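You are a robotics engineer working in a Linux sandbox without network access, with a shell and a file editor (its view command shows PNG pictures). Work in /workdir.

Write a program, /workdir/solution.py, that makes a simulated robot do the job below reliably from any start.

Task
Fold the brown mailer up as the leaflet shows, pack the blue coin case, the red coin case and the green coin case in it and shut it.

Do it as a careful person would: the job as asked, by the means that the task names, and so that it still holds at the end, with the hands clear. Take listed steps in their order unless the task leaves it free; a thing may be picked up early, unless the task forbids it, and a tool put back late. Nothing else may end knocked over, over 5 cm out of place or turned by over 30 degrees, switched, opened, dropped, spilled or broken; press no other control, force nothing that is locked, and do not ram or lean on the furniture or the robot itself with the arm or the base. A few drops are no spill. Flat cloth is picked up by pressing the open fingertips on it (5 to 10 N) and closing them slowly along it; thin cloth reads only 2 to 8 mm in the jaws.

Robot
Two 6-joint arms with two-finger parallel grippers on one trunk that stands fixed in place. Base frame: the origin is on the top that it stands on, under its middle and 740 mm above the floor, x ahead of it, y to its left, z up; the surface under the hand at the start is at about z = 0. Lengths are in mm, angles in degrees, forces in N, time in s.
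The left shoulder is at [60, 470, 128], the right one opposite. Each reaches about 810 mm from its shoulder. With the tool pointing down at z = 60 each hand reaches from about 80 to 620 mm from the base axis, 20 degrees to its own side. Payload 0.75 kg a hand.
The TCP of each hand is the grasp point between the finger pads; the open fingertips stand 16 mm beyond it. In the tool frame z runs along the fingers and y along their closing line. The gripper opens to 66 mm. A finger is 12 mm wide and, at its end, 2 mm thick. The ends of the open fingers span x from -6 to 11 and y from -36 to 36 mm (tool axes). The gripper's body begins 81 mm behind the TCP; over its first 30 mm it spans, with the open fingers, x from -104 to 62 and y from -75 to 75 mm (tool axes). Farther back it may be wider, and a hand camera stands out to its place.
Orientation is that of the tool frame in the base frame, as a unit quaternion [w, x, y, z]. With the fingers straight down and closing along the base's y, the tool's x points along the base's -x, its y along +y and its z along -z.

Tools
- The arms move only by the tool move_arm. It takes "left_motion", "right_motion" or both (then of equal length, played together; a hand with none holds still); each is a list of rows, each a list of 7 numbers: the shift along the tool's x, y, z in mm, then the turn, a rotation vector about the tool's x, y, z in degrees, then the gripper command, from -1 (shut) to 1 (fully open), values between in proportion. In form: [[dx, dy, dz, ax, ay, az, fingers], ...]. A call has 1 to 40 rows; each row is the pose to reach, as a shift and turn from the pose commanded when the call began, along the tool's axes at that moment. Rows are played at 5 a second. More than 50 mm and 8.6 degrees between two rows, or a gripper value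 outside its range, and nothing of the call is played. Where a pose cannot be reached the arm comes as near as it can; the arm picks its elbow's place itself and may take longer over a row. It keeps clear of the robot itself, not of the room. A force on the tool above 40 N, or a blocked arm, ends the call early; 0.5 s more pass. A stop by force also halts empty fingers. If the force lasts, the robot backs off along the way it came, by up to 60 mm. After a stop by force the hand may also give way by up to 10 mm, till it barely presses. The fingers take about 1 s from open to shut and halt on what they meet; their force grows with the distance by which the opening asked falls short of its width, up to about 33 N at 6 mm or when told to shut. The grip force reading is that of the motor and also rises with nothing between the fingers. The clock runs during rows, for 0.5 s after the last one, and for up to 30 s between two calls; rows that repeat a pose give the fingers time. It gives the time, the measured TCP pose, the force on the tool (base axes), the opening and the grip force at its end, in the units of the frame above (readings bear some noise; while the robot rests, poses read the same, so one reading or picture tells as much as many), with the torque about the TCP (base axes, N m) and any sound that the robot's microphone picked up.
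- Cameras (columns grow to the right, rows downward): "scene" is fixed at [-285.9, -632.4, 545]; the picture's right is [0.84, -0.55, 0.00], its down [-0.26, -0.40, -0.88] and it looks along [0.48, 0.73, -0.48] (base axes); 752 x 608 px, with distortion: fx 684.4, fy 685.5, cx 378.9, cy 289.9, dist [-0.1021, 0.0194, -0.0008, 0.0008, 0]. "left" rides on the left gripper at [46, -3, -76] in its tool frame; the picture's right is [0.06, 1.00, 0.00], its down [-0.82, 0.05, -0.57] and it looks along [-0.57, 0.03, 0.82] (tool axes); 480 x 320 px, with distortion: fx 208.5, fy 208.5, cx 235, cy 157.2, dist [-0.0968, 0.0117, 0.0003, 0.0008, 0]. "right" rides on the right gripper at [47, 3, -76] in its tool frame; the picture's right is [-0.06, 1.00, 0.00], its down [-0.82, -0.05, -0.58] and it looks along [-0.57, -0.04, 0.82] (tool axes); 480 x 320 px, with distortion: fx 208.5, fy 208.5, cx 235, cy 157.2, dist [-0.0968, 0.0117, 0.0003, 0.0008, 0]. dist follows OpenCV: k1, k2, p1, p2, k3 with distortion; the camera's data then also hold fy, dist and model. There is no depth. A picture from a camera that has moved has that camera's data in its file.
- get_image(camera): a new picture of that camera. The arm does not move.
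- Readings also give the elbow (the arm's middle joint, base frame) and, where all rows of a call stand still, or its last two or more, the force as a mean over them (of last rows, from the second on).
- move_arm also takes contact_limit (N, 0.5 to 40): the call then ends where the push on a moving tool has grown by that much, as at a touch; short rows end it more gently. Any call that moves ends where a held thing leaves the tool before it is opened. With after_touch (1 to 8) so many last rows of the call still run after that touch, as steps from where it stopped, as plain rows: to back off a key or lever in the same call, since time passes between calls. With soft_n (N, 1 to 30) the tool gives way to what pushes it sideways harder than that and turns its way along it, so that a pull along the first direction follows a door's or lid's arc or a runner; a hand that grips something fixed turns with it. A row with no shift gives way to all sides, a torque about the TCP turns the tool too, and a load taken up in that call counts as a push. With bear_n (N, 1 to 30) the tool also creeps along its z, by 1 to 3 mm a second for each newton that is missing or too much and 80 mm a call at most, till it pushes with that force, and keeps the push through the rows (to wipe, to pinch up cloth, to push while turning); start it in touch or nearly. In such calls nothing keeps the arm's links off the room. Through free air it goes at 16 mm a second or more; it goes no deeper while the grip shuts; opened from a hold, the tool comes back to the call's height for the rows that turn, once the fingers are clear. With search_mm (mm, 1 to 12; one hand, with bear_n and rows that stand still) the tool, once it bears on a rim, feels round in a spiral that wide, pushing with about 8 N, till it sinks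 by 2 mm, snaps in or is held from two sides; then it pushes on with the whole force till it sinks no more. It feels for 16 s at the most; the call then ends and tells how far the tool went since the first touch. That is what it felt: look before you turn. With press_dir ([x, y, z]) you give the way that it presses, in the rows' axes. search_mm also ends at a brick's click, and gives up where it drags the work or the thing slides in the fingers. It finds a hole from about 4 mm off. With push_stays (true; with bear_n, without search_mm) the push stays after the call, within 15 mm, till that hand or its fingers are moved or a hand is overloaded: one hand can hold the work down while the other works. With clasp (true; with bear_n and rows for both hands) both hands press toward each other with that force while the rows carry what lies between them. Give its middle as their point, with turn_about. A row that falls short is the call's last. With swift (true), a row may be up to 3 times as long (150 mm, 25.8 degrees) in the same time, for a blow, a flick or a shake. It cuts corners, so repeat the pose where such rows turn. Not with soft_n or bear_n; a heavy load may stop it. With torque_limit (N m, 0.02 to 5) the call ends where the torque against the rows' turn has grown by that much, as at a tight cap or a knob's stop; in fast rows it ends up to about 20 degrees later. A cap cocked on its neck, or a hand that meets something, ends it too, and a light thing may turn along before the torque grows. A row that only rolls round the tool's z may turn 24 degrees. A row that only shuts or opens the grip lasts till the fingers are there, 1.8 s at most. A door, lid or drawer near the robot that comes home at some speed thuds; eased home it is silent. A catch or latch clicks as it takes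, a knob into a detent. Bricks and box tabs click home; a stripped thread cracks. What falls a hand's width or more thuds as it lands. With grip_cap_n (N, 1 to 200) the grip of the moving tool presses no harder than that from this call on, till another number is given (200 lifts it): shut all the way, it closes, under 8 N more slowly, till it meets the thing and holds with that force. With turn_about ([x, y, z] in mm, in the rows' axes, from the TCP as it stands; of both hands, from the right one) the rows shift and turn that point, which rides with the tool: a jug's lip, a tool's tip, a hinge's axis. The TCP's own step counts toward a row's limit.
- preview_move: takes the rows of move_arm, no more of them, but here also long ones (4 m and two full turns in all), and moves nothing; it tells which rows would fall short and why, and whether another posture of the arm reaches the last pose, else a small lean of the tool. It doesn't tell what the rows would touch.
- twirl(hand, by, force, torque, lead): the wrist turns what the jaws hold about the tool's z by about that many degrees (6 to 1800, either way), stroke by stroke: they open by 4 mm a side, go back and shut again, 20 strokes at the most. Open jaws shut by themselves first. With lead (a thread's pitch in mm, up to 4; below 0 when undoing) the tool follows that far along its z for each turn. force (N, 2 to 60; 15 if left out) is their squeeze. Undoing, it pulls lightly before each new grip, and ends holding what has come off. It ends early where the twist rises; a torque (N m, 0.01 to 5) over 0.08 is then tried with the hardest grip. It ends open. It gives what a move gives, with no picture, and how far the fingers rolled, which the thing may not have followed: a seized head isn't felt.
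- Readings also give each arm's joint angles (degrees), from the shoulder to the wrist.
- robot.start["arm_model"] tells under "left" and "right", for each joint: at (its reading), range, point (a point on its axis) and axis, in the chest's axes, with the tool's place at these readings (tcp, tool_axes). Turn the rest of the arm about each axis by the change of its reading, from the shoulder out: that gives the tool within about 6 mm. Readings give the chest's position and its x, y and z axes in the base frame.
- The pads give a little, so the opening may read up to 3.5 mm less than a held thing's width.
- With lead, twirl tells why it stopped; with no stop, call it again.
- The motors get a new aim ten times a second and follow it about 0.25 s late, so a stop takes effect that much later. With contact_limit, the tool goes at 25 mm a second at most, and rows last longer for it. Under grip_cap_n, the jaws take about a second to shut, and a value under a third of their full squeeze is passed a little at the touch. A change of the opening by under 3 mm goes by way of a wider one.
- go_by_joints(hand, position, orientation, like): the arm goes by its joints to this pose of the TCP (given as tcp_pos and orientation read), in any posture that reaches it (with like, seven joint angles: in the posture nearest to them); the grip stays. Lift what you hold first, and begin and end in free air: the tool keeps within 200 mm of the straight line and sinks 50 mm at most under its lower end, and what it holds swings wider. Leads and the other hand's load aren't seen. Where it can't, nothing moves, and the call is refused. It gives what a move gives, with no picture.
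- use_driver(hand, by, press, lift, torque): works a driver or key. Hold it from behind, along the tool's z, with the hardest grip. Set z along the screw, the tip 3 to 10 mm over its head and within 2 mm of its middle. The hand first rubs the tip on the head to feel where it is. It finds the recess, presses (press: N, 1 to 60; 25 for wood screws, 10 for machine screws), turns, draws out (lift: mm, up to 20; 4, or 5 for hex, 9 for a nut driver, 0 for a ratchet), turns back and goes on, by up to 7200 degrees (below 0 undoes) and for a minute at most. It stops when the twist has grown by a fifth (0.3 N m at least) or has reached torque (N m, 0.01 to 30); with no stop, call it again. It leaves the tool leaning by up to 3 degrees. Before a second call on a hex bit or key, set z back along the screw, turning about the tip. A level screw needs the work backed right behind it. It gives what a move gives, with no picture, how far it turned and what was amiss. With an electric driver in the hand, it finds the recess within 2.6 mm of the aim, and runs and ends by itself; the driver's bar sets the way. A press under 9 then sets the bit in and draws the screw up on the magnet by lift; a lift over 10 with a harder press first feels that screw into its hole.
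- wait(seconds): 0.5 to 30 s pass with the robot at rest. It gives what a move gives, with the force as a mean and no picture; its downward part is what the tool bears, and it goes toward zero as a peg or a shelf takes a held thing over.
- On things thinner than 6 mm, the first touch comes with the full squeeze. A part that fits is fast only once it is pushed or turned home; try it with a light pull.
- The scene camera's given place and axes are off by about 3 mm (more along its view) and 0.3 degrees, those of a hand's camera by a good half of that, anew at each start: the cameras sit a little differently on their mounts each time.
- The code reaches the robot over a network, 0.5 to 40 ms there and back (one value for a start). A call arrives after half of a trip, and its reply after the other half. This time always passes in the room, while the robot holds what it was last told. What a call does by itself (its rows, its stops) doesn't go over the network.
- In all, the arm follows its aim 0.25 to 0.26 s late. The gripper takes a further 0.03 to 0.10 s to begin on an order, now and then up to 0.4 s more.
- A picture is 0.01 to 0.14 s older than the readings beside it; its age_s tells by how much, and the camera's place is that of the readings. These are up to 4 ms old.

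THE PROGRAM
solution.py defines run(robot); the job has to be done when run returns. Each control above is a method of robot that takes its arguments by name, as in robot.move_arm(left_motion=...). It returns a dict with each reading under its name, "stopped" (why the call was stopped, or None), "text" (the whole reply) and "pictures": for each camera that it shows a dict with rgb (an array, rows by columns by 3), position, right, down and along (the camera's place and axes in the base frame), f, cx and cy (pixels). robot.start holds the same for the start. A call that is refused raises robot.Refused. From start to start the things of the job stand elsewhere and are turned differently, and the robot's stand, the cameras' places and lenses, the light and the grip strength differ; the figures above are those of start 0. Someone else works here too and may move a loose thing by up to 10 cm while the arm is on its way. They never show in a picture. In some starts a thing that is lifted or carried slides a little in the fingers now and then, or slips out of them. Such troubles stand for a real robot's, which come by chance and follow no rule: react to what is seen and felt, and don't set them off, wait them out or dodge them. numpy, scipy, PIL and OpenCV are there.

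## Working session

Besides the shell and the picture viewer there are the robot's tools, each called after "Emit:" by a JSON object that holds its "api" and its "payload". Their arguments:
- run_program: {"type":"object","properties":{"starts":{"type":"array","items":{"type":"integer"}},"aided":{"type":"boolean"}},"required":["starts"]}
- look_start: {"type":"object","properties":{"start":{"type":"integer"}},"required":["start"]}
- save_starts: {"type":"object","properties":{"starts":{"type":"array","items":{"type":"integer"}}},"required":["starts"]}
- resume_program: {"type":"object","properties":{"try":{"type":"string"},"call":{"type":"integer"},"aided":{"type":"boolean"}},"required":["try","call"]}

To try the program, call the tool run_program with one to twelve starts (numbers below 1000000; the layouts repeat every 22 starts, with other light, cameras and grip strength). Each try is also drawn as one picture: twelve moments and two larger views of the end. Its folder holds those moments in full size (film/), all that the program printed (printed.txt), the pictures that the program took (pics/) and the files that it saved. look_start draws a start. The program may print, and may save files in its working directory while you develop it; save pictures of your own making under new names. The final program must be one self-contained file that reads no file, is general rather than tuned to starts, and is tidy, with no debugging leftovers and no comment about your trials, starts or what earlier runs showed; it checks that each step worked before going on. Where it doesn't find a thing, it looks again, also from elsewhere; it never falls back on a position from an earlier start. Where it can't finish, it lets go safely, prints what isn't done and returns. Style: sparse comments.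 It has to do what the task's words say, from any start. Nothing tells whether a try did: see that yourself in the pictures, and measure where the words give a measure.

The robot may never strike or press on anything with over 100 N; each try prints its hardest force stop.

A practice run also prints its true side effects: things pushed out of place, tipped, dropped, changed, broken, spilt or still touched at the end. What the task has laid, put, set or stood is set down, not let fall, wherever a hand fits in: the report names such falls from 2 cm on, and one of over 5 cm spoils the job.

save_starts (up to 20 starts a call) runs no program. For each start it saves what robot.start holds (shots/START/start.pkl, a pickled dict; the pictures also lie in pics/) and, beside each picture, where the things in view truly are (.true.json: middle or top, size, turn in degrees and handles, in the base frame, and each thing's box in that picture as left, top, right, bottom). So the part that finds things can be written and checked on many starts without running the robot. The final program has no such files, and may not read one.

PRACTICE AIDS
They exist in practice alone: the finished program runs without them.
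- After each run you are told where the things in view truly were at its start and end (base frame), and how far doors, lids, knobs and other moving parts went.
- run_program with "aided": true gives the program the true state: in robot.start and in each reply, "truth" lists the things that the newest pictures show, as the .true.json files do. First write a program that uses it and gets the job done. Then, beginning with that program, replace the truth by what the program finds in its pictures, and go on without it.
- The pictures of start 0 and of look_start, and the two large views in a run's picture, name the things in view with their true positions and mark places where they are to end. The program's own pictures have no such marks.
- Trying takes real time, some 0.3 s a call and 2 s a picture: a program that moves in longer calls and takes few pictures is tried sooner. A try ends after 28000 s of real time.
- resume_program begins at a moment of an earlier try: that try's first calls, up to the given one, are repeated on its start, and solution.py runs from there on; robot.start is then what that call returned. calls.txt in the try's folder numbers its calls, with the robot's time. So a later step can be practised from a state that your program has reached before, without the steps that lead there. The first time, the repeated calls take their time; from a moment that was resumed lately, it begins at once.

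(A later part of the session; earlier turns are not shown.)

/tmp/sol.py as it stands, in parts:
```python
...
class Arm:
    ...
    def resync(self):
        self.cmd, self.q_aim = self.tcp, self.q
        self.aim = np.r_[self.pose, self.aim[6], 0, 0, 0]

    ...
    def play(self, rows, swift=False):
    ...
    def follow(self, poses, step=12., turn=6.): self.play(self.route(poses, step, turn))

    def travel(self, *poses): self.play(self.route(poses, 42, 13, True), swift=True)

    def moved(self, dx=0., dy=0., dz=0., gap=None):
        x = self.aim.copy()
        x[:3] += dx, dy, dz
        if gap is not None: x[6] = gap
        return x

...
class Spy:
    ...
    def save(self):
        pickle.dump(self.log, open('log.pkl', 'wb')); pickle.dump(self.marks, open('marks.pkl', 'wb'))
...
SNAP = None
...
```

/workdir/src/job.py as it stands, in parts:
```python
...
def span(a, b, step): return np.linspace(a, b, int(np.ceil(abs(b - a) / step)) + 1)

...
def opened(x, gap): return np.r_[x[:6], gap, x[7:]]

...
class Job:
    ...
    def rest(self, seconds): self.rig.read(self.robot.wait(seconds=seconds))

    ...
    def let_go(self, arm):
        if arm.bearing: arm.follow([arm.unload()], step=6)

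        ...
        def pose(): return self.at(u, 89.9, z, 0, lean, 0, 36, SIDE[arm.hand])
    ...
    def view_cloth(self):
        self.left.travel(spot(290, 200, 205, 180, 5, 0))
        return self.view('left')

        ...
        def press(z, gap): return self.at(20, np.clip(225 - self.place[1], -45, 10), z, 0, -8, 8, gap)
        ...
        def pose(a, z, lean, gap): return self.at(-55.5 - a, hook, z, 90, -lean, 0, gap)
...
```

```bash
cd /workdir && sed -n 586,615p src/job.py; cat mk.py ed.py sm.sh pv.py; cat runs/066_start82/notes.txt 2>/dev/null | head -80; ls runs | tail -30
```

```text
        """Rolls a side wall, then squeezes it and rocks the hand, which lifts the tabs over the floor and sinks them in their slots."""
        side = SIDE[arm.hand]
        def pose(v, z, lv, gap, down=0):
            return loaded(by_finger(self.at(u, v, z, 0, lean, lv, gap, side), self.way(0, -side)), [0, 0, -down])
        def shut(lv, down): return opened(pose(84.9, 24, lv, 10 + .6 * max(-lv, 0), down), 0)
        above, astride = self.at(u - 12, 89.9, 80, 0, lean, 0, 34, side), self.at(u, 89.9, 26, 0, lean, 0, 34, side)
        if self.begin(80, {('outer', side): 90, ('top', side): 80, ('inner', side): 100}):
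            self.clicks_due = self.rig.clicks + 2
            self.roll_wall(arm, holder, u, lean, skew)
            arm.follow([pose(66, 28, -6, 38), pose(75, 24.5, -9, 29), pose(84.9, 24, -9, 15.5, 3)], step=5)
        else:
            arm.travel(above)
            arm.follow([pose(84.9, 32, 0, 20)])
            self.pinch(arm, pose(84.9, 32, 0, 10), 5, 13)
        arm.follow([shut(-9, 6)] * 3)
        self.note('squeezed', arm)  # dev
        for more in 2, 4, 6, 8:
            if self.rig.clicks >= self.clicks_due: break
            arm.follow([shut(3, 4)], turn=3)
            arm.follow([shut(-12 - min(more, 6 - 2 * side), 8 + more)], turn=3)
        self.note('rocked', arm)  # dev
        if self.rig.clicks < self.clicks_due: raise Stuck('the tabs did not click in')
        arm.follow([loaded(opened(arm.aim, 24), [0, 0, 0])] * 2)
        arm.follow([astride])
        arm.travel(above)
        self.expect(2, {('back ear', side): 90, ('front ear', side): 90})
        self.check(arm)

    def right_wall(self):
        self.hold_for_right_side()
#!/usr/bin/env python3
"""mk.py [snap=RUN/STEP[:AS]] [until=STEP] [out=FILE]"""
import sys,pickle,py_compile,time
a=dict(x.split('=') for x in sys.argv[1:])
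parts=a.get('parts','kin,cam,box,par,eye,find,arm,job,dev').split(',')
src=''.join(open(f'/workdir/src/{p}.py').read() for p in parts)
S=None
if 'snap' in a:
    run,step=a['snap'].split('/'); step,_,name=step.partition(':')
    import glob; d=glob.glob(f'/workdir/runs/{run}*')[0]
    S=pickle.load(open(f'{d}/snap_{step}.pkl','rb')); S=(name or S[0],S[1],S[2]); print('resume',d.split('/')[-1],'call',S[1])
src+=f'\nSNAP = {S!r}\nUNTIL = {a.get("until")!r}\nNOTES = {a.get("notes",1)}\nFAULTS = {[f.replace("_"," ") for f in a.get("faults","").split(",") if f]!r}\nTROUBLES = {a.get("troubles",6)}\n'
out=a.get('out','/workdir/solution.py'); open(out,'w').write(src); py_compile.compile(out,doraise=True); print(time.strftime('%T'))
"""Tiny patch helper: from ed import *; sub(file, old, new)"""
def sub(f,a,b,n=1):
    p=f'/workdir/src/{f}.py'; s=open(p).read(); assert s.count(a)>=1 and (n==0 or s.count(a)==n),(s.count(a),a); open(p,'w').write(s.replace(a,b))
def cut(f,a,b,new):
    p=f'/workdir/src/{f}.py'; s=open(p).read(); i=s.index(a); j=s.index(b,i+1); open(p,'w').write(s[:i]+new+s[j:])
#!/bin/bash
for d in runs/$1_*; do echo "$d: $(grep -c TROUBLE $d/notes.txt) troubles; $(grep -o 'blue\[[^]]*\]' $d/notes.txt | tail -1) $(grep -o 'red\[[^]]*\]' $d/notes.txt | tail -1) $(grep -o 'green\[[^]]*\]' $d/notes.txt | tail -1); clicks $(grep -o click $d/notes.txt | wc -l); weak $(grep -c weak $d/notes.txt); $(grep '   #' $d/notes.txt | grep -v click | cut -c1-110 | head -3 | tr '\n' '|')"; done
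"""pv.py RUN n1,n2,... [scale] [cols]: logged pictures with the estimate drawn in (n or n- for plain)"""
from tv import *
import glob
ims=[];labs=[]
for arg in sys.argv[1].split('+'):
    run,ns=arg.split(':'); d=glob.glob(f'/workdir/runs/{run}')[0]; log=pickle.load(open(d+'/log.pkl','rb')); marks=pickle.load(open(d+'/marks.pkl','rb'))
    n0=int([l for l in open(d+'/notes.txt') if l.startswith('==')][0].split()[2])
    for n in ns.split(','):
        plain=n.endswith('-'); n=int(n.rstrip('-')); name,kw,r=log[n-n0]; last=[l[2] for l in log[:n-n0] if l[0]!='get_image'][-1]
        s=Shot(kw['camera'],r['pictures'][kw['camera']],last); m=next(m for m in marks if m[0]>=n); T=Tracker()
        sc=float(sys.argv[2]) if len(sys.argv)>2 else 1
        if s.name=='scene': sc*=.64
        ims.append(cv2.resize(s.cam.rgb,None,fx=sc,fy=sc,interpolation=cv2.INTER_AREA) if plain else overlay(T,s,m[2],sc=sc)); labs.append(f'{run} {n} {s.name} {m[1][:20]}')
sheet(ims,int(sys.argv[3]) if len(sys.argv)>3 else 3,labels=labs)
== finding_the_mailer 0 0.0 0
[4] find_box<survey [130 193 -7] d[0.7 10.2 2.1] q=188/0.64  26 -1 -1 25 -1
[6] survey [135 187 -7] d[5.9 4.3 2 ] q=176/0.63 
[9] survey [131 185 -8] d[1.8 2.1 0.9] q=161/0.69 
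[11] survey [130 184 -9] d[0.8 0.8 0.4] q=184/0.66 
      edge -63.5 [ 0.8  0.  -0.6 -1.  -1.7 -0.1] [-0.2 -0.1 -0.  -0.9  0.7 -1.4]
== freeing_it_of_the_cloth 12 20.7 31
[14] free_of_cloth [133 183 -9] d[3.8 0 0.2] q=204/0.66 
      touch left 4.9 0.5 [-2.4  0.4  9.4]
      touch right 3.9 2.0 [ 1.7  9.3 12.3]
[31] unhook_cloth<free_of_cloth [97 184 -8] d[5 1.7 -0.8] q=67/0.59  8 1 4 -3 -7
      clinging 294 [[267.0, -18.0], [267.0, -4.0], [267.0, 0.0]]
      touch left 6.0 -7.0 [-1.2  1.5 20. ]
[44] pinched [97 184 -8] d[5 2.7 -0.8] | l miss[1.4 0.5 3.8] F[-3 2 -2] g0.3 | r miss[0.5 -4.6 -0.2] F[-1 4 10] g0.0
[46] pulled [97 184 -8] d[5 2.7 -0.8] | l miss[8.4 3.4 4.5] F[-9 5 0] g0.3 | r miss[0.5 -4.6 -0.2] F[-1 3 12] g0.0
[50] unhook_cloth<free_of_cloth [97 183 -8] d[5.5 2.4 -0.8] | r miss[0.5 -4.7 -0.2] F[-1 3 11] g0.0 q=67/0.60  9 4 5 -5 -10
      clinging 324 [[265.0, -22.0], [265.0, -12.0], [265.0, 4.0]]
      touch left 3.5 -4.0 [-1.6 -0.6 17.1]
[61] pinched [97 183 -8] d[5.5 2.4 -0.8] | l miss[-2.1 -4.8 0.3] F[1 -3 13] g9.0 | r miss[0.7 -4.9 -0 ] F[-0 3 10] g0.0
[63] pulled [97 183 -8] d[0.5 3.4 0.2] | l miss[5.7 2 2.6] F[-8 4 1] g8.5 | r miss[1.9 -5.1 0.1] F[0 1 8] g0.0
[67] unhook_cloth<free_of_cloth [103 182 -9] d[5.5 2.2 -1.1] | r miss[2.2 -5.1 -0 ] F[-0 -1 11] g0.0 q=68/0.63  10 7 6 -4 -10
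      clinging 136 [[269.0, 32.0], [269.0, 40.0], [269.0, 36.0]]
      touch left 5.8 -2.5 [-1.3  3.1 14.9]
[77] pinched [103 182 -9] d[5.5 2.2 -1.1] | l miss[-0.2 2 -2.7] F[0 -0 8] g2.4 | r miss[2.1 -5.2 -0.1] F[1 1 11] g0.0
[79] pulled [103 182 -9] d[5.5 2.2 -1.1] | l miss[9.5 4.5 4.1] F[-7 4 -1] g2.2 | r miss[2.2 -5.2 -0 ] F[0 0 11] g0.0
[83] unhook_cloth<free_of_cloth [103 182 -9] d[5.5 2.2 -1.1] | r miss[2.1 -5.2 -0 ] F[-0 1 11] g0.0 q=70/0.42 LOST 1 -14 -10 -2 -5
TROUBLE Stuck('the blank is out of sight') free_of_cloth:910 unhook_cloth:941
[86] trouble [103 182 -9] d[5.5 2.2 -1.1] | r miss[2.1 -5.2 -0 ] F[-0 1 11] g0.0
[96] find_box [108 181 -8] d[6.5 1.4 -0.4] q=185/0.53  15 -9 -11 -10 -16
[99] free_of_cloth [108 180 -8] d[6.5 -0 -0.5] q=202/0.52 
[101]   cloth 1271 [250.  98.   3.]
      touch left 5.8 3.5 [-0.2 -0.3  9.2]
   # 106 stopped in row 2 (left hand): the held thing left the tool; the commanded pose is now the measured one
TROUBLE Stuck('stopped in row 2 (left hand): the held thing left the tool; the commanded pose is now the measured one') free_of_cloth:913 push_cloth_back:971 let_go:832 follow:650 play:648
[109] trouble [108 180 -8] d[5.5 1 -0.5] | l miss[0 0 0] F[-1 0 1] g0.0 | r miss[-1.4 -1.6 1.5] F[1 1 0] g63.9
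While withdrawing, the left arm cannot reach [397.  96. 250.  90.  -5.  -5.].
[118] find_box [109 181 -8] d[7.3 2 -0.1] q=186/0.55  18 -6 -14 -20 8
[121] free_of_cloth [109 180 -8] d[7.1 1 -0.3] q=202/0.53 
      touch left 3.7 0.5 [ 2.2 -1.6  9.1]
TROUBLE Stuck('the right hand found nothing to press on') free_of_cloth:909 draw_blank_out:922 hold:829 press:663
[149] trouble [109 180 -8] d[7.1 1 -0.3] | l miss[0.1 1.5 -0.1] F[-2 1 10] g65.9 | r miss[1.5 7.3 30.4] F[-1 -10 20] g0.0
[159] find_box [109 180 -8] d[7.2 1.2 -0.3] q=187/0.54  16 -10 -12 -23 -9
[162] free_of_cloth [109 180 -8] d[7.2 0.9 -0.4] q=201/0.54 
      touch left 3.8 0.5 [-2.   1.5  7.6]
TROUBLE Stuck('the right hand found nothing to press on') free_of_cloth:909 draw_blank_out:922 hold:829 press:663
[190] trouble [109 180 -8] d[7.2 0.9 -0.4] | l miss[0.6 0.8 -0.2] F[-1 1 11] g65.7 | r miss[1.2 7.4 30.2] F[-1 -3 23] g0.1
GAVE UP freeing_it_of_the_cloth
062_start49
062_start5
062_start7
062_start71
063_start63
064_start50
065_start66
065_start67
065_start68
065_start69
065_start70
065_start72
065_start73
065_start74
065_start75
065_start76
065_start77
065_start93
066_start104
066_start105
066_start78
066_start79
066_start80
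066_start81
066_start82
066_start83
066_start84
066_start85
066_start89
066_start95
```

```bash
cd /workdir && python3 pv.py 066_start82:14-,31-,50-,67-,83-,84-,96-,101-,107- 1.2 3 && echo ok
```

```text
ok
```

View /workdir/v/a.png

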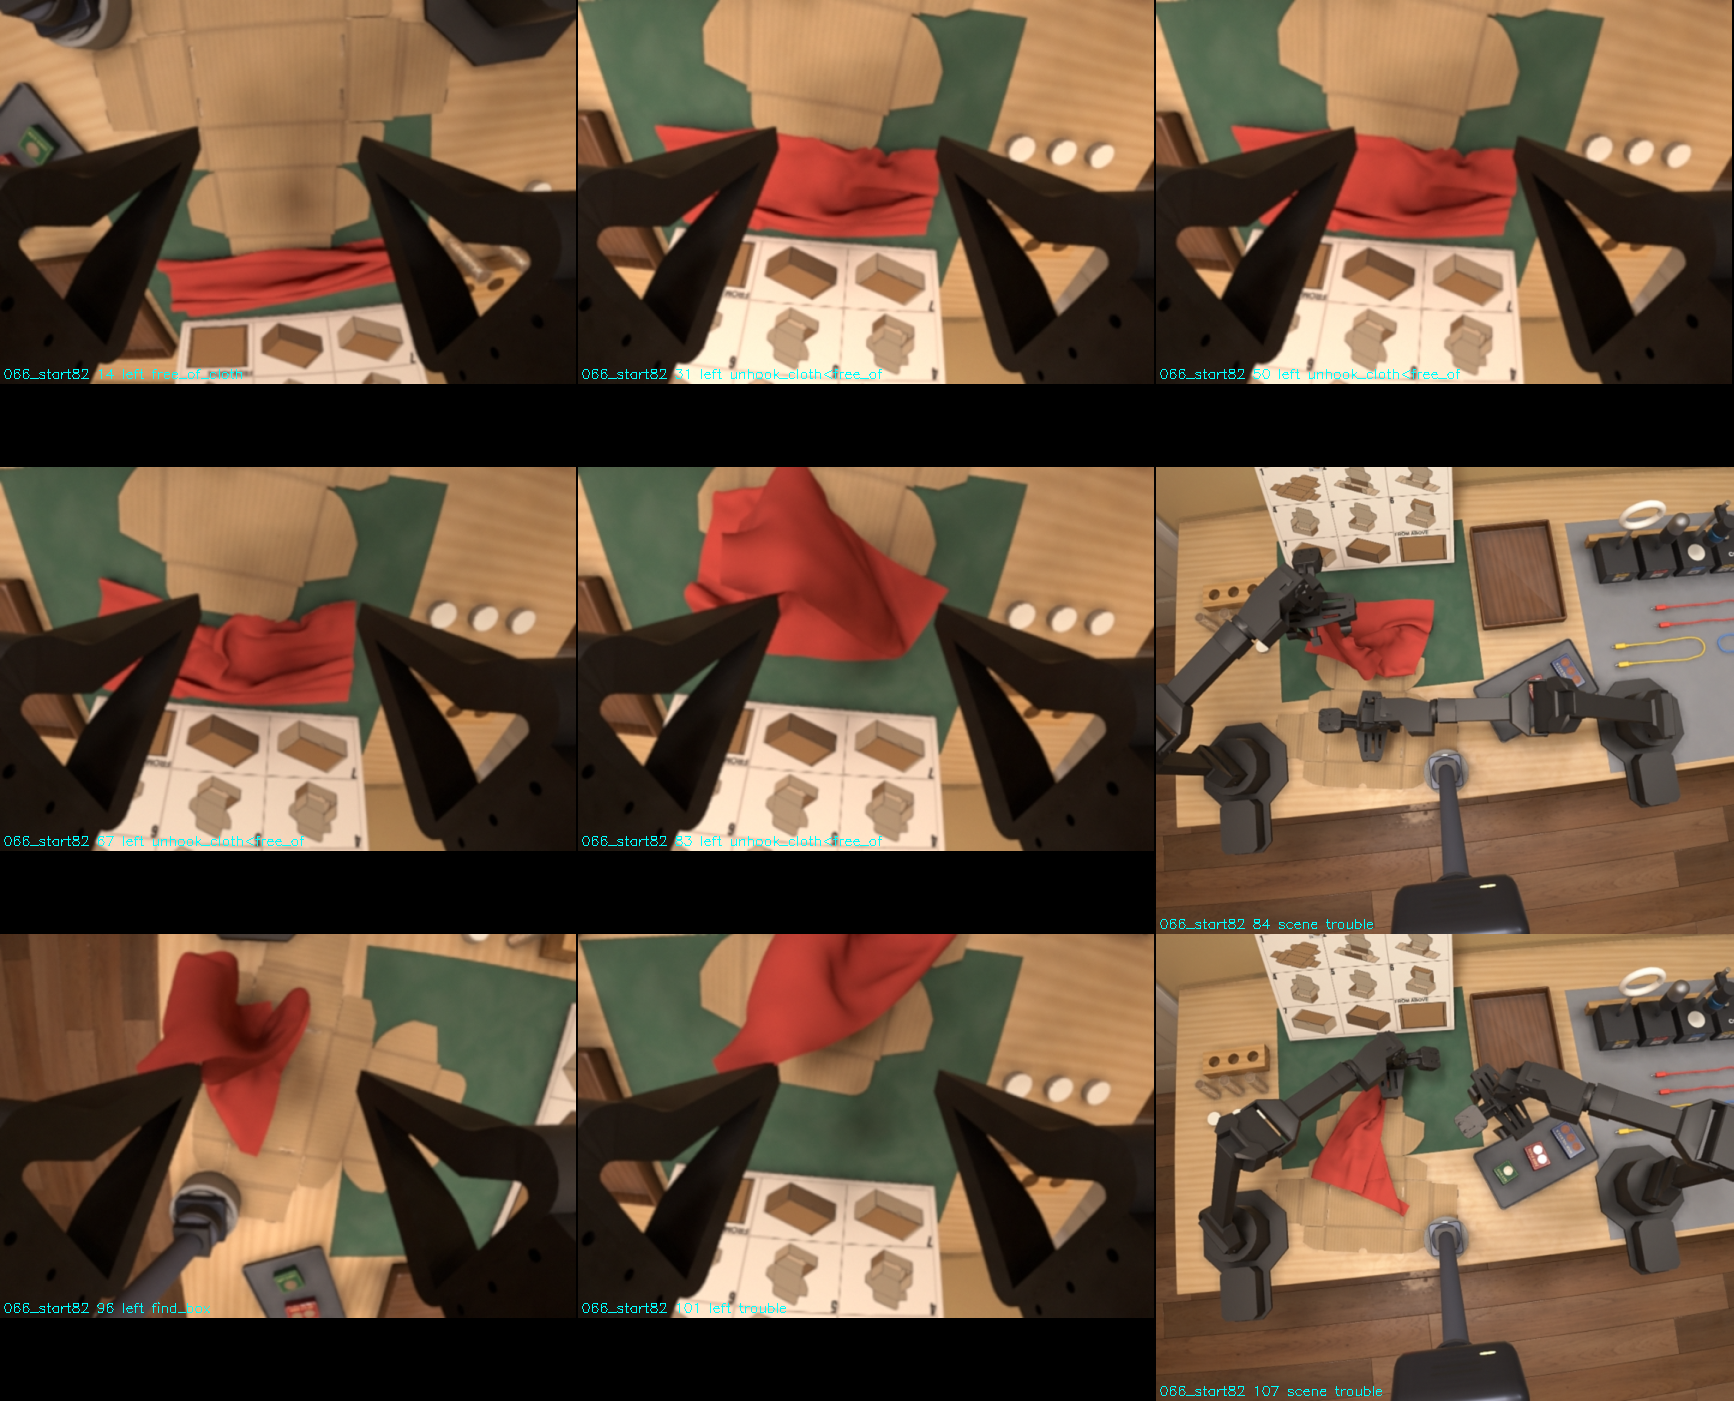

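```bash
cd /workdir && for d in runs/0[56]*; do if grep -q clinging $d/notes.txt 2>/dev/null; then n=${d##*start}; echo "$d L$((n%22)): $(grep -E 'clinging|pinched|pulled|  cloth ' $d/notes.txt | sed -E 's/.*clinging ([0-9]+).*/C\1/; s/.*pinched.*l miss.* F\[[^]]*\] (g[0-9.]+) \| r.*/pinch \1/; s/.*pulled.*l miss(\[[^]]*\]).* F(\[[^]]*\]) (g[0-9.]+) \| r.*/pull\2\3/; s/.*  cloth ([0-9]+) (.*)/cloth\1\2/' | tr '\n' ';')"; fi; done
```

```text
runs/062_start38 L16: C0;cloth447[325. 281.   3.];cloth99[358. 197.   3.];
runs/062_start47 L3: C0;cloth5[358.  20.   3.];
runs/062_start49 L5: C118;pinch g7.0;pull[-7 3 1]g2.4;C0;cloth2[364.  20.   3.];
runs/062_start5 L5: C100;pinch g7.1;pull[-7 3 1]g2.3;C22;pinch g4.0;pull[-7 2 -0]g3.8;C0;cloth0;
runs/062_start7 L7: C0;cloth160[340. 275.   3.];cloth0;
runs/062_start71 L5: C0;cloth8[346. 332.   3.];cloth0;
runs/065_start66 L0: C0;cloth4[364.  20.   3.];
runs/065_start69 L3: C0;cloth92[331.  20.   3.];cloth0;
runs/065_start73 L7: C310;pinch g4.6;pull[-8 7 0]g1.7;C45;pinch g6.5;pull[-7 5 -1]g2.3;C0;cloth13[352.  20.   3.];cloth0;
runs/065_start75 L9: C0;cloth0;
runs/065_start77 L11: C0;cloth0;
runs/065_start93 L5: C190;pinch g4.0;pull[-7 2 -0]g2.2;C0;cloth24[364. 224.   3.];
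runs/066_start104 L16: C303;pinch g2.0;pull[-8 4 0]g2.0;C103;pinch g4.4;pull[-7 3 -0]g4.1;C74;pinch g1.8;pull[-8 4 2]g1.7;C0;cloth51[343.  20.   3.];cloth0;
runs/066_start105 L17: C160;pinch g2.6;pull[-9 5 -0]g2.6;C46;pinch g2.9;pull[-9 5 -0]g3.0;C0;cloth0;
runs/066_start82 L16: C294;pinch g0.3;pull[-9 5 0]g0.3;C324;pinch g9.0;pull[-8 4 1]g8.5;C136;pinch g2.4;pull[-7 4 -1]g2.2;cloth1271[250.  98.   3.];
runs/066_start83 L17: C152;pinch g2.1;pull[-11 5 -0]g1.9;C39;pinch g4.1;pull[-9 4 -0]g3.5;C0;cloth0;
runs/066_start95 L7: C0;cloth255[328. 287.   3.];cloth54[343.  20.   3.];cloth0;
```

```bash
cd /workdir && cat t13.py t15.py; sed -n 1,40p runs/066_start104/notes.txt | cut -c1-200
```

```text
from tv import *
import glob,base64
rim = np.array([(255, -84), (272, -77), *[(279, v) for v in range(-60, 61, 10)], (272, 77), (255, 84)])
ims=[]
for r in '053_start25 053_start31 053_start33 053_start38 053_start5 053_start7 061_start44 061_start47 061_start49 061_start55 061_start61'.split():
    d='runs/'+r; log=pickle.load(open(d+'/log.pkl','rb'))
    n=int([l for l in open(d+'/notes.txt') if '  cloth' in l][0][1:].split(']')[0])
    S=pickle.loads(base64.b64decode(pickle.load(open(d+f'/snap_freeing_it_of_the_cloth.pkl','rb'))[2]))
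    T=Tracker(); T.x,T.P=S['tracker']; b=[t for t in log[n][2]['truth'] if t['name']=='brown mailer'][0]
    T.x[:2]=np.array(b['centre'][:2])+[20,-15]
    for h in HANDS: T.expect(PLAY[h],0,PLAY_SPREAD)
    s=Shot('left',log[n][2]['pictures']['left'],log[n-1][2]); t0=time.time(); ok=T.locate([s],48,15,[[]]); p=T.x[PLACE]; cam=T.placed(s)
    pts=np.c_[rim,np.full(len(rim),2)]@rz(p[2]).T+[*p[:2],0]
    print(r,ok,T.quality[0],round(T.quality[1],2),p-[*b['centre'][:2],(b['yaw']+270)%360-180],b['centre'],rim[sample(cam,coloured(cam.rgb,'red'),pts[None])[0]>.5].tolist(),round(time.time()-t0,1))
    ims.append(overlay(T,s,T.x,sc=.85)); del log
sheet(ims,3)
import pickle,glob,numpy as np,sys
for d in sorted(glob.glob('runs/'+sys.argv[1]+'*')):
    log=pickle.load(open(d+'/log.pkl','rb')); out=[]
    for i,(n,kw,r) in enumerate(log):
        for t in r.get('truth') or []:
            if t['name']=='red cloth':
                c=tuple(t['centre'][:2])
                if not out or np.hypot(*np.subtract(c,out[-1][1]))>6: out.append((i,c))
    print(d[5:],*[f'{i}:{c[0]:.0f},{c[1]:.0f}' for i,c in out])
== finding_the_mailer 0 0.0 0
[4] find_box<survey [132 194 -7] d[2.6 11.1 2.1] q=189/0.72  37 -0 3 -5 -1
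[6] survey [136 189 -8] d[6.6 6.4 1.5] q=175/0.68 
[9] survey [132 185 -9] d[2.8 2.1 0.3] q=166/0.65 
[11] survey [131 184 -9] d[1.9 1.4 -0.1] q=181/0.66 
      edge -62.5 [ 0.8  0.2 -0.3 -1.2 -1.8 -0.4] [ 0.1  0.1  0.  -1.   0.2 -0.4]
== freeing_it_of_the_cloth 12 20.4 29
[14] free_of_cloth [133 184 -9] d[3.7 1.2 -0 ] q=204/0.69 
      touch left 2.1 0.5 [ 1.8 -1.4  8.2]
      touch right 2.4 2.0 [ 0.7  8.  11. ]
[31] unhook_cloth<free_of_cloth [103 184 -7] d[3.5 4.7 -1.1] q=74/0.66  12 7 6 -6 -6
      clinging 303 [[265.0, 38.0], [265.0, 30.0], [265.0, 28.0]]
      touch left 0.6 -1.0 [-0.6 -0.5  7.1]
[40] pinched [103 184 -7] d[3.5 5.7 -1.1] | l miss[1 3.1 0 ] F[2 -0 13] g2.0 | r miss[-0.2 -4 -0.2] F[-1 8 12] g0.1
[42] pulled [103 184 -7] d[-5.5 5.7 -0.1] | l miss[8.5 3.7 4.1] F[-8 4 0] g2.0 | r miss[2.9 -4.7 0.1] F[0 7 10] g0.1
[46] unhook_cloth<free_of_cloth [113 182 -7] d[4.2 3.6 -0.4] | r miss[2.9 -4.8 0.1] F[0 3 11] g0.1 q=80/0.73  18 10 16 -2 -10
      clinging 103 [[255.0, 70.0], [261.0, 68.0], [257.0, 70.0]]
      touch left 0.4 -1.0 [0.1 0.5 8. ]
[55] pinched [113 182 -7] d[4.2 3.6 -1.4] | l miss[2.2 6.2 -0.3] F[3 0 14] g4.4 | r miss[2.9 -5 -0.1] F[-0 3 10] g0.1
[57] pulled [113 182 -7] d[4.2 3.6 -1.4] | l miss[8.1 3.9 4.4] F[-7 3 -0] g4.1 | r miss[2.9 -5 0 ] F[-1 3 11] g0.1
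[61] unhook_cloth<free_of_cloth [113 182 -7] d[4.4 3.7 -1.4] | r miss[2.9 -5.1 0 ] F[-0 2 11] g0.1 q=78/0.74  17 13 12 -6 -13
      clinging 74 [[261.0, 64.0], [259.0, 66.0], [261.0, 66.0]]
      touch left 0.5 -1.0 [-0.5  0.6  8. ]
[70] pinched [113 182 -7] d[4.4 3.7 -1.4] | l miss[1.8 3.5 -0.2] F[5 -2 15] g1.8 | r miss[2.9 -5.2 -0.1] F[-0 2 11] g0.1
[72] pulled [113 182 -7] d[4.4 3.7 -1.4] | l miss[8.7 4.3 4.1] F[-8 4 2] g1.7 | r miss[2.9 -5.2 0 ] F[-0 2 11] g0.1
[76] unhook_cloth<free_of_cloth [114 181 -7] d[4.6 3.5 -1.4] | r miss[2.9 -5.2 -0 ] F[0 2 10] g0.1 q=78/0.73  17 13 13 -2 -12
      clinging 0 []
[80]   cloth 51 [343.  20.   3.]
      touch left 1.2 -1.0 [-2.  1.  7.]
[91]   cloth 0 
== front_wall 91 121.5 466
[93] lay_out<front_wall [114 180 -7] d[4.6 1.7 -1.4] q=168/0.69 
      touch left 0.5 0.5 [-0.7  0.3  7.1]
      weak (129, np.float64(0.2899331970627563))
[102] lay_out<front_wall [34 200 -8] d[5.6 2 -0.7] | l miss[4.6 3.6 0.3] F[5 -4 12] g0.0 q=96/0.56 
[104] lay_out<front_wall [24 204 -7] d[3.9 2.9 0 ] | l miss[5 2 0.3] F[5 -6 8] g0.0 q=82/0.59 
      touch right 2.1 -4.0 [2.3 0.  9.9]
[116] front_wall [23 204 -8] d[5 0.9 -1 ] q=236/0.57 
[118] begun [23 204 -8] d[5 0.9 -1 ] tilt 3 back=3 front=13 | l miss[-0.8 0.9 -2.3] F[-7 -8 -7] g50.7 | r miss[-0.9 2 1.2] F[2 4 17] g0.0
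[121] front held [23 204 -8] d[4 1.9 -1 ] back=0 front=143 Lfe=-17 Rfe=-17 | l miss[-2 1 1.8] F[-5 2 12] g25.9 | r miss[-0.1 1.1 -0.2] F[1 4 16] g0.0
```

```bash
cd /workdir && cat lg.py; python3 lg.py 066_start82 68 83 left; python3 lg.py 066_start82 100 106 left; python3 t15.py 066_start82; python3 t15.py 066_start104;  python3 t15.py 066_start105; python3 t15.py 066_start83; python3 t15.py 065_start73; python3 t15.py 065_start93
```

```text
import sys,pickle,numpy as np
np.set_printoptions(precision=1,suppress=True,linewidth=200)
run,a,b=sys.argv[1],int(sys.argv[2]),int(sys.argv[3]); hands=sys.argv[4:] or ['left','right']
import glob
log=pickle.load(open(glob.glob(f'/workdir/runs/{run}')[0]+'/log.pkl','rb'))
for i in range(a,min(b+1,len(log))):
    n,kw,r=log[i]
    s=f'{i} {n[:6]} '+' '.join(f'{k[0]}{len(v)}' for k,v in kw.items() if k.endswith('motion'))+f" t={r.get('t')}"
    for h in hands:
        if h+'_tcp_pos' in r: s+=f" {h[0]}{np.array(r[h+'_tcp_pos'])} F{np.array(r[h+'_ft_force']).round(0)} g{r[h+'_finger_gap']}"
    for t in r.get('truth') or []:
        if t['name']=='brown mailer': s+=f" box{np.array(t['centre'][:2])} {t['yaw']}"
    print(s)
68 move_a r1 t=86.8 l[289.1 205.4 219. ] F[ 4. -5.  0.] g64.9 box[ 97. 180.] -98.0
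69 move_a l8 t=89.0 l[390.1 182.1  22.9] F[ 1. -2.  6.] g43.8 box[ 97. 180.] -98.0
70 move_a l1 t=89.7 l[390.4 182.3  22.5] F[-1. -0.  7.] g43.9 box[ 97. 180.] -98.0
71 move_a l1 t=90.5 l[390.7 182.3  21.9] F[ 0.  1. 11.] g43.8 box[ 97. 180.] -98.0
72 move_a l1 t=91.2 l[391.  182.1  21.6] F[-2.  1. 12.] g43.9 box[ 97. 180.] -98.0
73 move_a l1 t=92.0 l[391.5 181.7  21.5] F[-2.  3. 13.] g43.7 box[ 97. 180.] -98.0
74 move_a l1 t=92.7 l[392.2 181.7  20.9] F[-1.  3. 15.] g43.3 box[ 97. 180.] -98.0
75 move_a l1 t=93.5 l[391.6 182.   18.7] F[ 4. -3. 12.] g43.4 box[ 97. 180.] -98.0
76 move_a l11 t=97.6 l[389.7 183.7  18.3] F[ 0. -0.  8.] g2.4 box[ 97. 180.] -98.0
77 get_im  t=None box[ 97. 180.] -98.0
78 move_a l6 t=99.4 l[439.2 184.1  26.1] F[-7.  5. -1.] g2.2 box[ 97. 180.] -98.0
79 get_im  t=None box[ 97. 180.] -98.0
80 move_a l4 t=115.2 l[442.1 182.6  22. ] F[1. 0. 1.] g50.3 box[ 97. 180.] -98.0
81 move_a l4 t=116.5 l[441.4 183.5  92.5] F[ 0.  1. -4.] g50.5 box[ 97. 180.] -98.0
82 move_a l7 t=118.5 l[289.7 205.5 219.4] F[ 7. -5.  2.] g64.9 box[ 97. 180.] -98.0
83 get_im  t=None box[ 97. 180.] -98.0
100 move_a l6 t=141.0 l[287.3 205.5 221.2] F[-5.  5. -2.] g64.9 box[101. 180.] -98.0
101 get_im  t=None box[101. 180.] -98.0
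102 move_a l11 t=143.8 l[255.4 109.9  22.9] F[ 1. -0.  6.] g0.0 box[101. 180.] -98.0
103 move_a l1 t=144.5 l[255.3 109.9  22.7] F[-0. -0.  9.] g0.0 box[101. 180.] -98.0
104 move_a l1 t=145.3 l[255.2 110.2  22.6] F[-2.  2. 12.] g0.0 box[101. 180.] -98.0
105 move_a l12 t=148.3 l[391.7 110.1  19.1] F[-7.  7.  2.] g0.0 box[102. 179.] -98.0
106 move_a l2 t=149.6 l[394.3 109.2  31.6] F[-1.  1.  1.] g0.0 box[102. 179.] -98.0
066_start82 0:431,130 27:438,127 60:432,130 78:444,128 88:319,148 91:295,154 94:38,259 95:57,234 97:36,258 98:79,203 100:199,181 102:210,178 105:234,173 168:238,178
066_start104 0:431,130 27:440,127 56:454,130 71:462,132
066_start105 0:432,80 28:442,76 44:447,80 58:457,78
066_start83 0:432,80 31:439,76 42:431,74 44:441,74 58:453,75
065_start73 0:432,130 27:426,131 30:444,128 42:439,133 44:448,134 61:456,139
065_start93 0:432,180 29:426,179 32:443,177 46:445,184
```

```bash
cd /workdir && cat > src/e9.py <<'EOF'

def run(robot):
    spy = Spy(robot); job = Job(spy)
    d = pickle.loads(base64.b64decode(SNAP[2]))
    for h, a in d.pop('arms').items(): getattr(job, h).__dict__.update(a)
    d.pop('last'); job.tracker.x, job.tracker.P = d.pop('tracker'); job.__dict__.update(d)
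    job.tracker.x[0] = 103
    L = job.left
    job.rest(.5)
    L.aim[3] = 171; L.resync(); L.aim[6] = 0
    def say(tag): spy.say(spy.n, tag, L.pose.round(0), L.force, L.gap)
    spy.say('== exp 0 0 0')
    say('start')
    L.press(1, 6); say('pressed')
    L.play([L.moved(gap=gap) for gap in span(0, 50, 8)] + [L.moved(gap=50)]); say('opened')
    job.let_go(L)
    L.travel(L.moved(dz=70))
    job.view_cloth(); say('view')
    spy.get_image(camera='scene'); spy.marks.append((spy.n, 'x', job.tracker.x.copy(), False))
    spy.save()
EOF
./mk.py parts=kin,cam,box,par,eye,find,arm,job,dev,e9 snap=066_start82/freeing_it_of_the_cloth; sed -n 78,84p runs/066_start82/calls.txt
```

```text
resume 066_start82 call 12
08:15:32
78 99.4 s move_arm
79 99.4 s get_image
80 115.2 s move_arm
81 116.5 s move_arm
82 118.5 s move_arm
83 118.5 s get_image
84 119.3 s get_image
```

Emit:
{"api": "resume_program", "payload": {"try": "066_start82", "call": 79, "aided": true}}

```text
start 82: the program ran to its end; ended at 117 s after 18 calls; force stops 0; side effects: coin cloth was pushed out of place; sale mailer is still touched; coin cloth is still touched; picture: runs/067_start82/film.png
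truly, at the start (base frame, mm): brown mailer middle [129.0, 183.0, 2.0], turned -99.0 degrees; blue coin case middle [196.0, -314.0, 12.0], turned 24.0 degrees; brown mailer inside top [133.0, 182.0, 3.0], turned -99.0 degrees; red coin case middle [166.0, -235.0, 12.0], turned 16.0 degrees; green coin case middle [135.0, -156.0, 12.0], turned 27.0 degrees; brown mailer tuck flap middle [373.0, 146.0, 3.0], turned to 0.1 degrees (shut 90.0, open 0.0); brown mailer lid middle [295.0, 157.0, 2.0], turned to 0.4 degrees (shut 90.0, open 0.0); brown mailer right lid wing middle [280.0, 55.0, 2.0], turned to -0.0 degrees (shut 90.0, open 0.0); red cloth middle [431.0, 130.0, 10.0], its own corners [[387.0, 323.0, 1.0], [374.0, -62.0, 1.0], [503.0, -63.0, 1.0], [478.0, 325.0, 2.0]], 41% lying open; brown mailer back wall middle [213.0, 170.0, 2.0], turned to 0.2 degrees (shut 90.0, open 0.0); brown mailer right back ear middle [194.0, 57.0, 2.0], turned to -0.0 degrees (shut 90.0, open 0.0); brown mailer left lid wing middle [311.0, 259.0, 2.0], turned to -0.0 degrees (shut 90.0, open 0.0); brown mailer left back ear middle [229.0, 283.0, 2.0], turned to -0.0 degrees (shut 90.0, open 0.0); leaflet middle [619.0, 125.0, 133.0], turned -93.0 degrees; brown tray middle [460.0, -230.0, 15.0], turned -90.0 degrees; grey goods tray middle [166.0, -235.0, 6.0], turned 21.0 degrees
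truly, at the end (base frame, mm): brown mailer middle [97.0, 180.0, 2.0], turned -98.0 degrees; blue coin case middle [196.0, -314.0, 12.0], turned 24.0 degrees; brown mailer inside top [101.0, 179.0, 3.0], turned -98.0 degrees; red coin case middle [166.0, -235.0, 12.0], turned 16.0 degrees; green coin case middle [135.0, -156.0, 12.0], turned 27.0 degrees; brown mailer back wall middle [180.0, 167.0, 2.0], turned to 0.0 degrees (shut 90.0, open 0.0); brown mailer front wall middle [13.0, 192.0, 2.0], turned to 0.2 degrees (shut 90.0, open 0.0); brown mailer right outer wall middle [79.0, 58.0, 2.0], turned to 0.7 degrees (shut 90.0, open 0.0); brown mailer left outer wall middle [115.0, 301.0, 2.0], turned to 0.2 degrees (shut 90.0, open 0.0); brown mailer right back ear middle [162.0, 54.0, 2.0], turned to 0.5 degrees (shut 90.0, open 0.0); brown mailer left back ear middle [196.0, 280.0, 2.0], turned to 0.4 degrees (shut 90.0, open 0.0); brown mailer right front ear middle [-2.0, 79.0, 2.0], turned to 0.4 degrees (shut 90.0, open 0.0); brown mailer left front ear middle [31.0, 305.0, 2.0], turned to 0.4 degrees (shut 90.0, open 0.0); brown mailer right wall top middle [74.0, 26.0, 2.0], turned to -0.2 degrees (shut 90.0, open 0.0); brown mailer left wall top middle [119.0, 333.0, 2.0], turned to -0.1 degrees (shut 90.0, open 0.0); brown mailer lid middle [262.0, 155.0, 2.0], turned to 0.4 degrees (shut 90.0, open 0.0)
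truly, parts that move: brown mailer tuck flap turns from 90 (shut) to 0 (open) degrees: 0.1 at the start, -2.9 to 0.1 on the way, -0.6 at the end; brown mailer lid turns from 90 (shut) to 0 (open) degrees: 0.4 at the start, 0.3 to 0.9 on the way, 0.4 at the end; brown mailer right lid wing turns from 90 (shut) to 0 (open) degrees: -0 at the start, -0 to -0 on the way, -0 at the end; brown mailer back wall turns from 90 (shut) to 0 (open) degrees: 0.2 at the start, 0 to 0.8 on the way, 0 at the end; brown mailer right back ear turns from 90 (shut) to 0 (open) degrees: -0 at the start, -0 to 0.6 on the way, 0.5 at the end; brown mailer left lid wing turns from 90 (shut) to 0 (open) degrees: -0 at the start, -0 to -0 on the way, -0 at the end; brown mailer left back ear turns from 90 (shut) to 0 (open) degrees: -0 at the start, -0 to 0.5 on the way, 0.4 at the end; brown mailer right inner wall turns from 90 (shut) to 0 (open) degrees: -0 at the start, -0 to -0 on the way, -0 at the end
```

```bash
cd /workdir && cat runs/067_start82/notes.txt; ls runs/067_start82/pics; python3 pv.py 067_start82:17-,18- 1.2 2
```

```text
== exp 0 0 0
1 start [443. 175.  13. 172.  -4.   2.] [-7.   4.9  0.1] 2.6
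      touch left 4.3 -3.3 [0.5 0.2 8.4]
12 pressed [447. 173.   5. 172.  -4.   2.] [ 2.2 -2.4  8.7] 2.6
13 opened [446. 177.   5. 173.  -4.   1.] [0.  1.9 6.6] 49.9
17 view [292. 198. 209. 180.   4.   0.] [ 5.7 -5.9  2.2] 65.1
096_left.json
096_left.png
115_left.json
115_left.png
116_scene.json
116_scene.png
```

View /workdir/v/a.png

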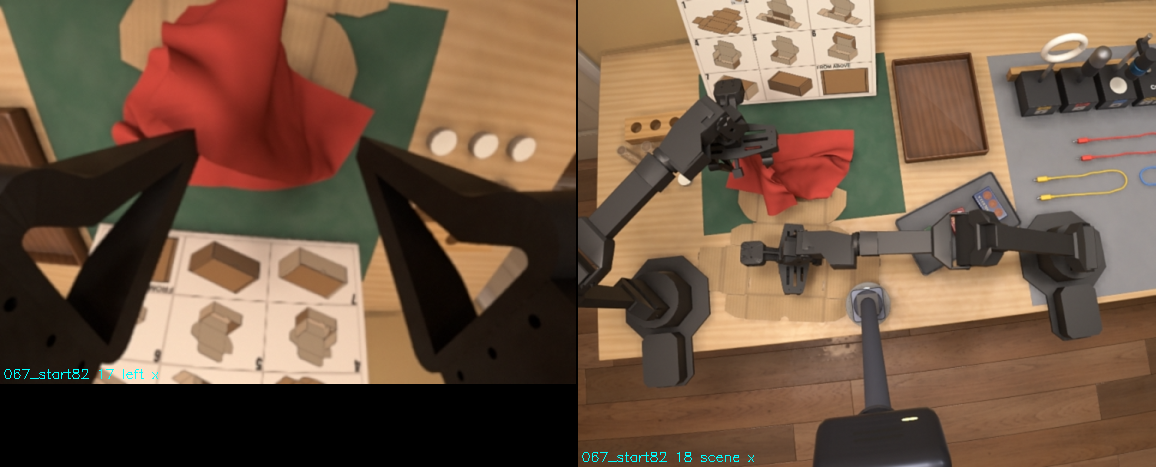

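```bash
cd /workdir && cat > src/e9.py <<'EOF'

def run(robot):
    spy = Spy(robot); job = Job(spy)
    d = pickle.loads(base64.b64decode(SNAP[2]))
    for h, a in d.pop('arms').items(): getattr(job, h).__dict__.update(a)
    d.pop('last'); job.tracker.x, job.tracker.P = d.pop('tracker'); job.__dict__.update(d)
    job.tracker.x[0] = 103
    L = job.left
    job.rest(.5)
    L.aim[3] = 171; L.resync(); L.aim[6] = 0
    home = L.aim.copy()
    def say(tag):
        t = spy.seen.get('red cloth', {})
        spy.say(spy.n, tag, L.pose.round(0), L.force, L.gap, t.get('centre'))
    spy.say('== exp 0 0 0')
    def look(tag):
        L.travel(np.r_[L.aim[:2], 90, L.aim[3:]])
        spy.get_image(camera='left'); say(tag); spy.marks.append((spy.n, tag, job.tracker.x.copy(), False))
        L.travel(opened(np.r_[home[:2], 12, home[3:]], L.aim[6]))
    def a():
        L.follow([L.moved(gap=50)] * 2)
    def b():
        L.follow([L.moved(gap=0)] * 2); L.follow([L.moved(gap=50)] * 2)
    def c():
        L.press(1, 6); L.follow([L.moved(dx=20)], step=8); L.follow([L.moved(dx=-20)], step=8); job.let_go(L)
    def d():
        L.follow([L.moved(gap=0)] * 2)
        L.press(1, 6); L.follow([L.moved(dx=20)], step=8); L.follow([L.moved(dx=-20)], step=8); L.follow([L.moved(gap=50)] * 2); job.let_go(L)
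    def e():
        L.play([L.moved(dz=k) for k in (40, 0, 40, 0, 40, 0)], swift=True)
    for f in a, b, e, c, d:
        try: f()
        except Stuck as t: spy.say('stuck', t)
        look(f.__name__)
    spy.save()
EOF
./mk.py parts=kin,cam,box,par,eye,find,arm,job,dev,e9 snap=066_start82/freeing_it_of_the_cloth
```

```text
resume 066_start82 call 12
08:22:55
```

Emit:
{"api": "resume_program", "payload": {"try": "066_start82", "call": 79, "aided": true}}

```text
start 82: the program ran to its end; ended at 166 s after 51 calls; force stops 0; side effects: sale mailer is still touched; coin cloth is still touched; picture: runs/068_start82/film.png
truly, at the start (base frame, mm): brown mailer middle [129.0, 183.0, 2.0], turned -99.0 degrees; blue coin case middle [196.0, -314.0, 12.0], turned 24.0 degrees; brown mailer inside top [133.0, 182.0, 3.0], turned -99.0 degrees; red coin case middle [166.0, -235.0, 12.0], turned 16.0 degrees; green coin case middle [135.0, -156.0, 12.0], turned 27.0 degrees; brown mailer tuck flap middle [373.0, 146.0, 3.0], turned to 0.1 degrees (shut 90.0, open 0.0); brown mailer lid middle [295.0, 157.0, 2.0], turned to 0.4 degrees (shut 90.0, open 0.0); brown mailer right lid wing middle [280.0, 55.0, 2.0], turned to -0.0 degrees (shut 90.0, open 0.0); red cloth middle [431.0, 130.0, 10.0], its own corners [[387.0, 323.0, 1.0], [374.0, -62.0, 1.0], [503.0, -63.0, 1.0], [478.0, 325.0, 2.0]], 41% lying open; brown mailer back wall middle [213.0, 170.0, 2.0], turned to 0.2 degrees (shut 90.0, open 0.0); brown mailer right back ear middle [194.0, 57.0, 2.0], turned to -0.0 degrees (shut 90.0, open 0.0); brown mailer left lid wing middle [311.0, 259.0, 2.0], turned to -0.0 degrees (shut 90.0, open 0.0); brown mailer left back ear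 middle [229.0, 283.0, 2.0], turned to -0.0 degrees (shut 90.0, open 0.0); leaflet middle [619.0, 125.0, 133.0], turned -93.0 degrees; brown tray middle [460.0, -230.0, 15.0], turned -90.0 degrees; grey goods tray middle [166.0, -235.0, 6.0], turned 21.0 degrees
truly, at the end (base frame, mm): brown mailer middle [97.0, 179.0, 2.0], turned -98.0 degrees; blue coin case middle [196.0, -314.0, 12.0], turned 24.0 degrees; brown mailer inside top [101.0, 179.0, 3.0], turned -98.0 degrees; red coin case middle [166.0, -235.0, 12.0], turned 16.0 degrees; green coin case middle [135.0, -156.0, 12.0], turned 27.0 degrees; red cloth middle [455.0, 125.0, 9.0], its own corners [[345.0, 156.0, 11.0], [346.0, 17.0, 1.0], [489.0, -70.0, 1.0], [500.0, 316.0, 2.0]], 45% lying open; brown mailer back wall middle [180.0, 167.0, 2.0], turned to 0.0 degrees (shut 90.0, open 0.0); brown mailer front wall middle [13.0, 192.0, 2.0], turned to 0.2 degrees (shut 90.0, open 0.0); brown mailer tuck flap middle [341.0, 143.0, 2.0], turned to -0.6 degrees (shut 90.0, open 0.0); brown mailer right outer wall middle [79.0, 58.0, 2.0], turned to 0.6 degrees (shut 90.0, open 0.0); brown mailer left outer wall middle [115.0, 301.0, 2.0], turned to 0.2 degrees (shut 90.0, open 0.0); brown mailer right back ear middle [162.0, 54.0, 2.0], turned to 0.5 degrees (shut 90.0, open 0.0); brown mailer left back ear middle [196.0, 280.0, 2.0], turned to 0.4 degrees (shut 90.0, open 0.0); brown mailer right front ear middle [-2.0, 79.0, 2.0], turned to 0.4 degrees (shut 90.0, open 0.0); brown mailer left front ear middle [31.0, 305.0, 2.0], turned to 0.4 degrees (shut 90.0, open 0.0); brown mailer right wall top middle [74.0, 26.0, 2.0], turned to -0.2 degrees (shut 90.0, open 0.0)
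truly, parts that move: brown mailer tuck flap turns from 90 (shut) to 0 (open) degrees: 0.1 at the start, -0.6 to 0.1 on the way, -0.6 at the end; brown mailer lid turns from 90 (shut) to 0 (open) degrees: 0.4 at the start, 0.4 to 0.4 on the way, 0.4 at the end; brown mailer right lid wing turns from 90 (shut) to 0 (open) degrees: -0 at the start, -0 to -0 on the way, -0 at the end; brown mailer back wall turns from 90 (shut) to 0 (open) degrees: 0.2 at the start, 0 to 0.2 on the way, 0 at the end; brown mailer right back ear turns from 90 (shut) to 0 (open) degrees: -0 at the start, -0 to 0.5 on the way, 0.5 at the end; brown mailer left lid wing turns from 90 (shut) to 0 (open) degrees: -0 at the start, -0 to -0 on the way, -0 at the end; brown mailer left back ear turns from 90 (shut) to 0 (open) degrees: -0 at the start, -0 to 0.4 on the way, 0.4 at the end; brown mailer front wall turns from 90 (shut) to 0 (open) degrees: 0.2 at the start, 0.2 to 0.2 on the way, 0.2 at the end
```

```bash
cd /workdir; cat runs/068_start82/notes.txt; ns=$(grep -E '^[0-9]+ [a-e] ' runs/068_start82/notes.txt | awk '{printf "%s-,",$1}' | sed 's/,$//'); python3 pv.py 068_start82:$ns 1 3 && echo ok
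```

```text
== exp 0 0 0
4 a [447. 174.  96. 172.  -4.   2.] [-0.1  0.1 -3.7] 50.3 [449.0, 122.0, 19.0]
9 b [448. 174.  97. 172.  -4.   2.] [-0.9  0.  -4.5] 50.2 [449.0, 122.0, 19.0]
13 e [446. 174.  95. 172.  -4.   2.] [ 0.5  0.1 -5.1] 50.2 [449.0, 123.0, 19.0]
      touch left 4.0 -4.0 [0.4 0.8 9.3]
30 c [446. 170.  96. 171.  -4.   2.] [ 0.8 -0.9 -4.5] 50.5 [451.0, 122.0, 19.0]
      touch left 3.8 -5.5 [ 2.4 -2.5 13.9]
50 d [446. 170.  96. 172.  -4.   2.] [-0.3 -0.1 -3.6] 50.0 [454.0, 124.0, 19.0]
ok
```

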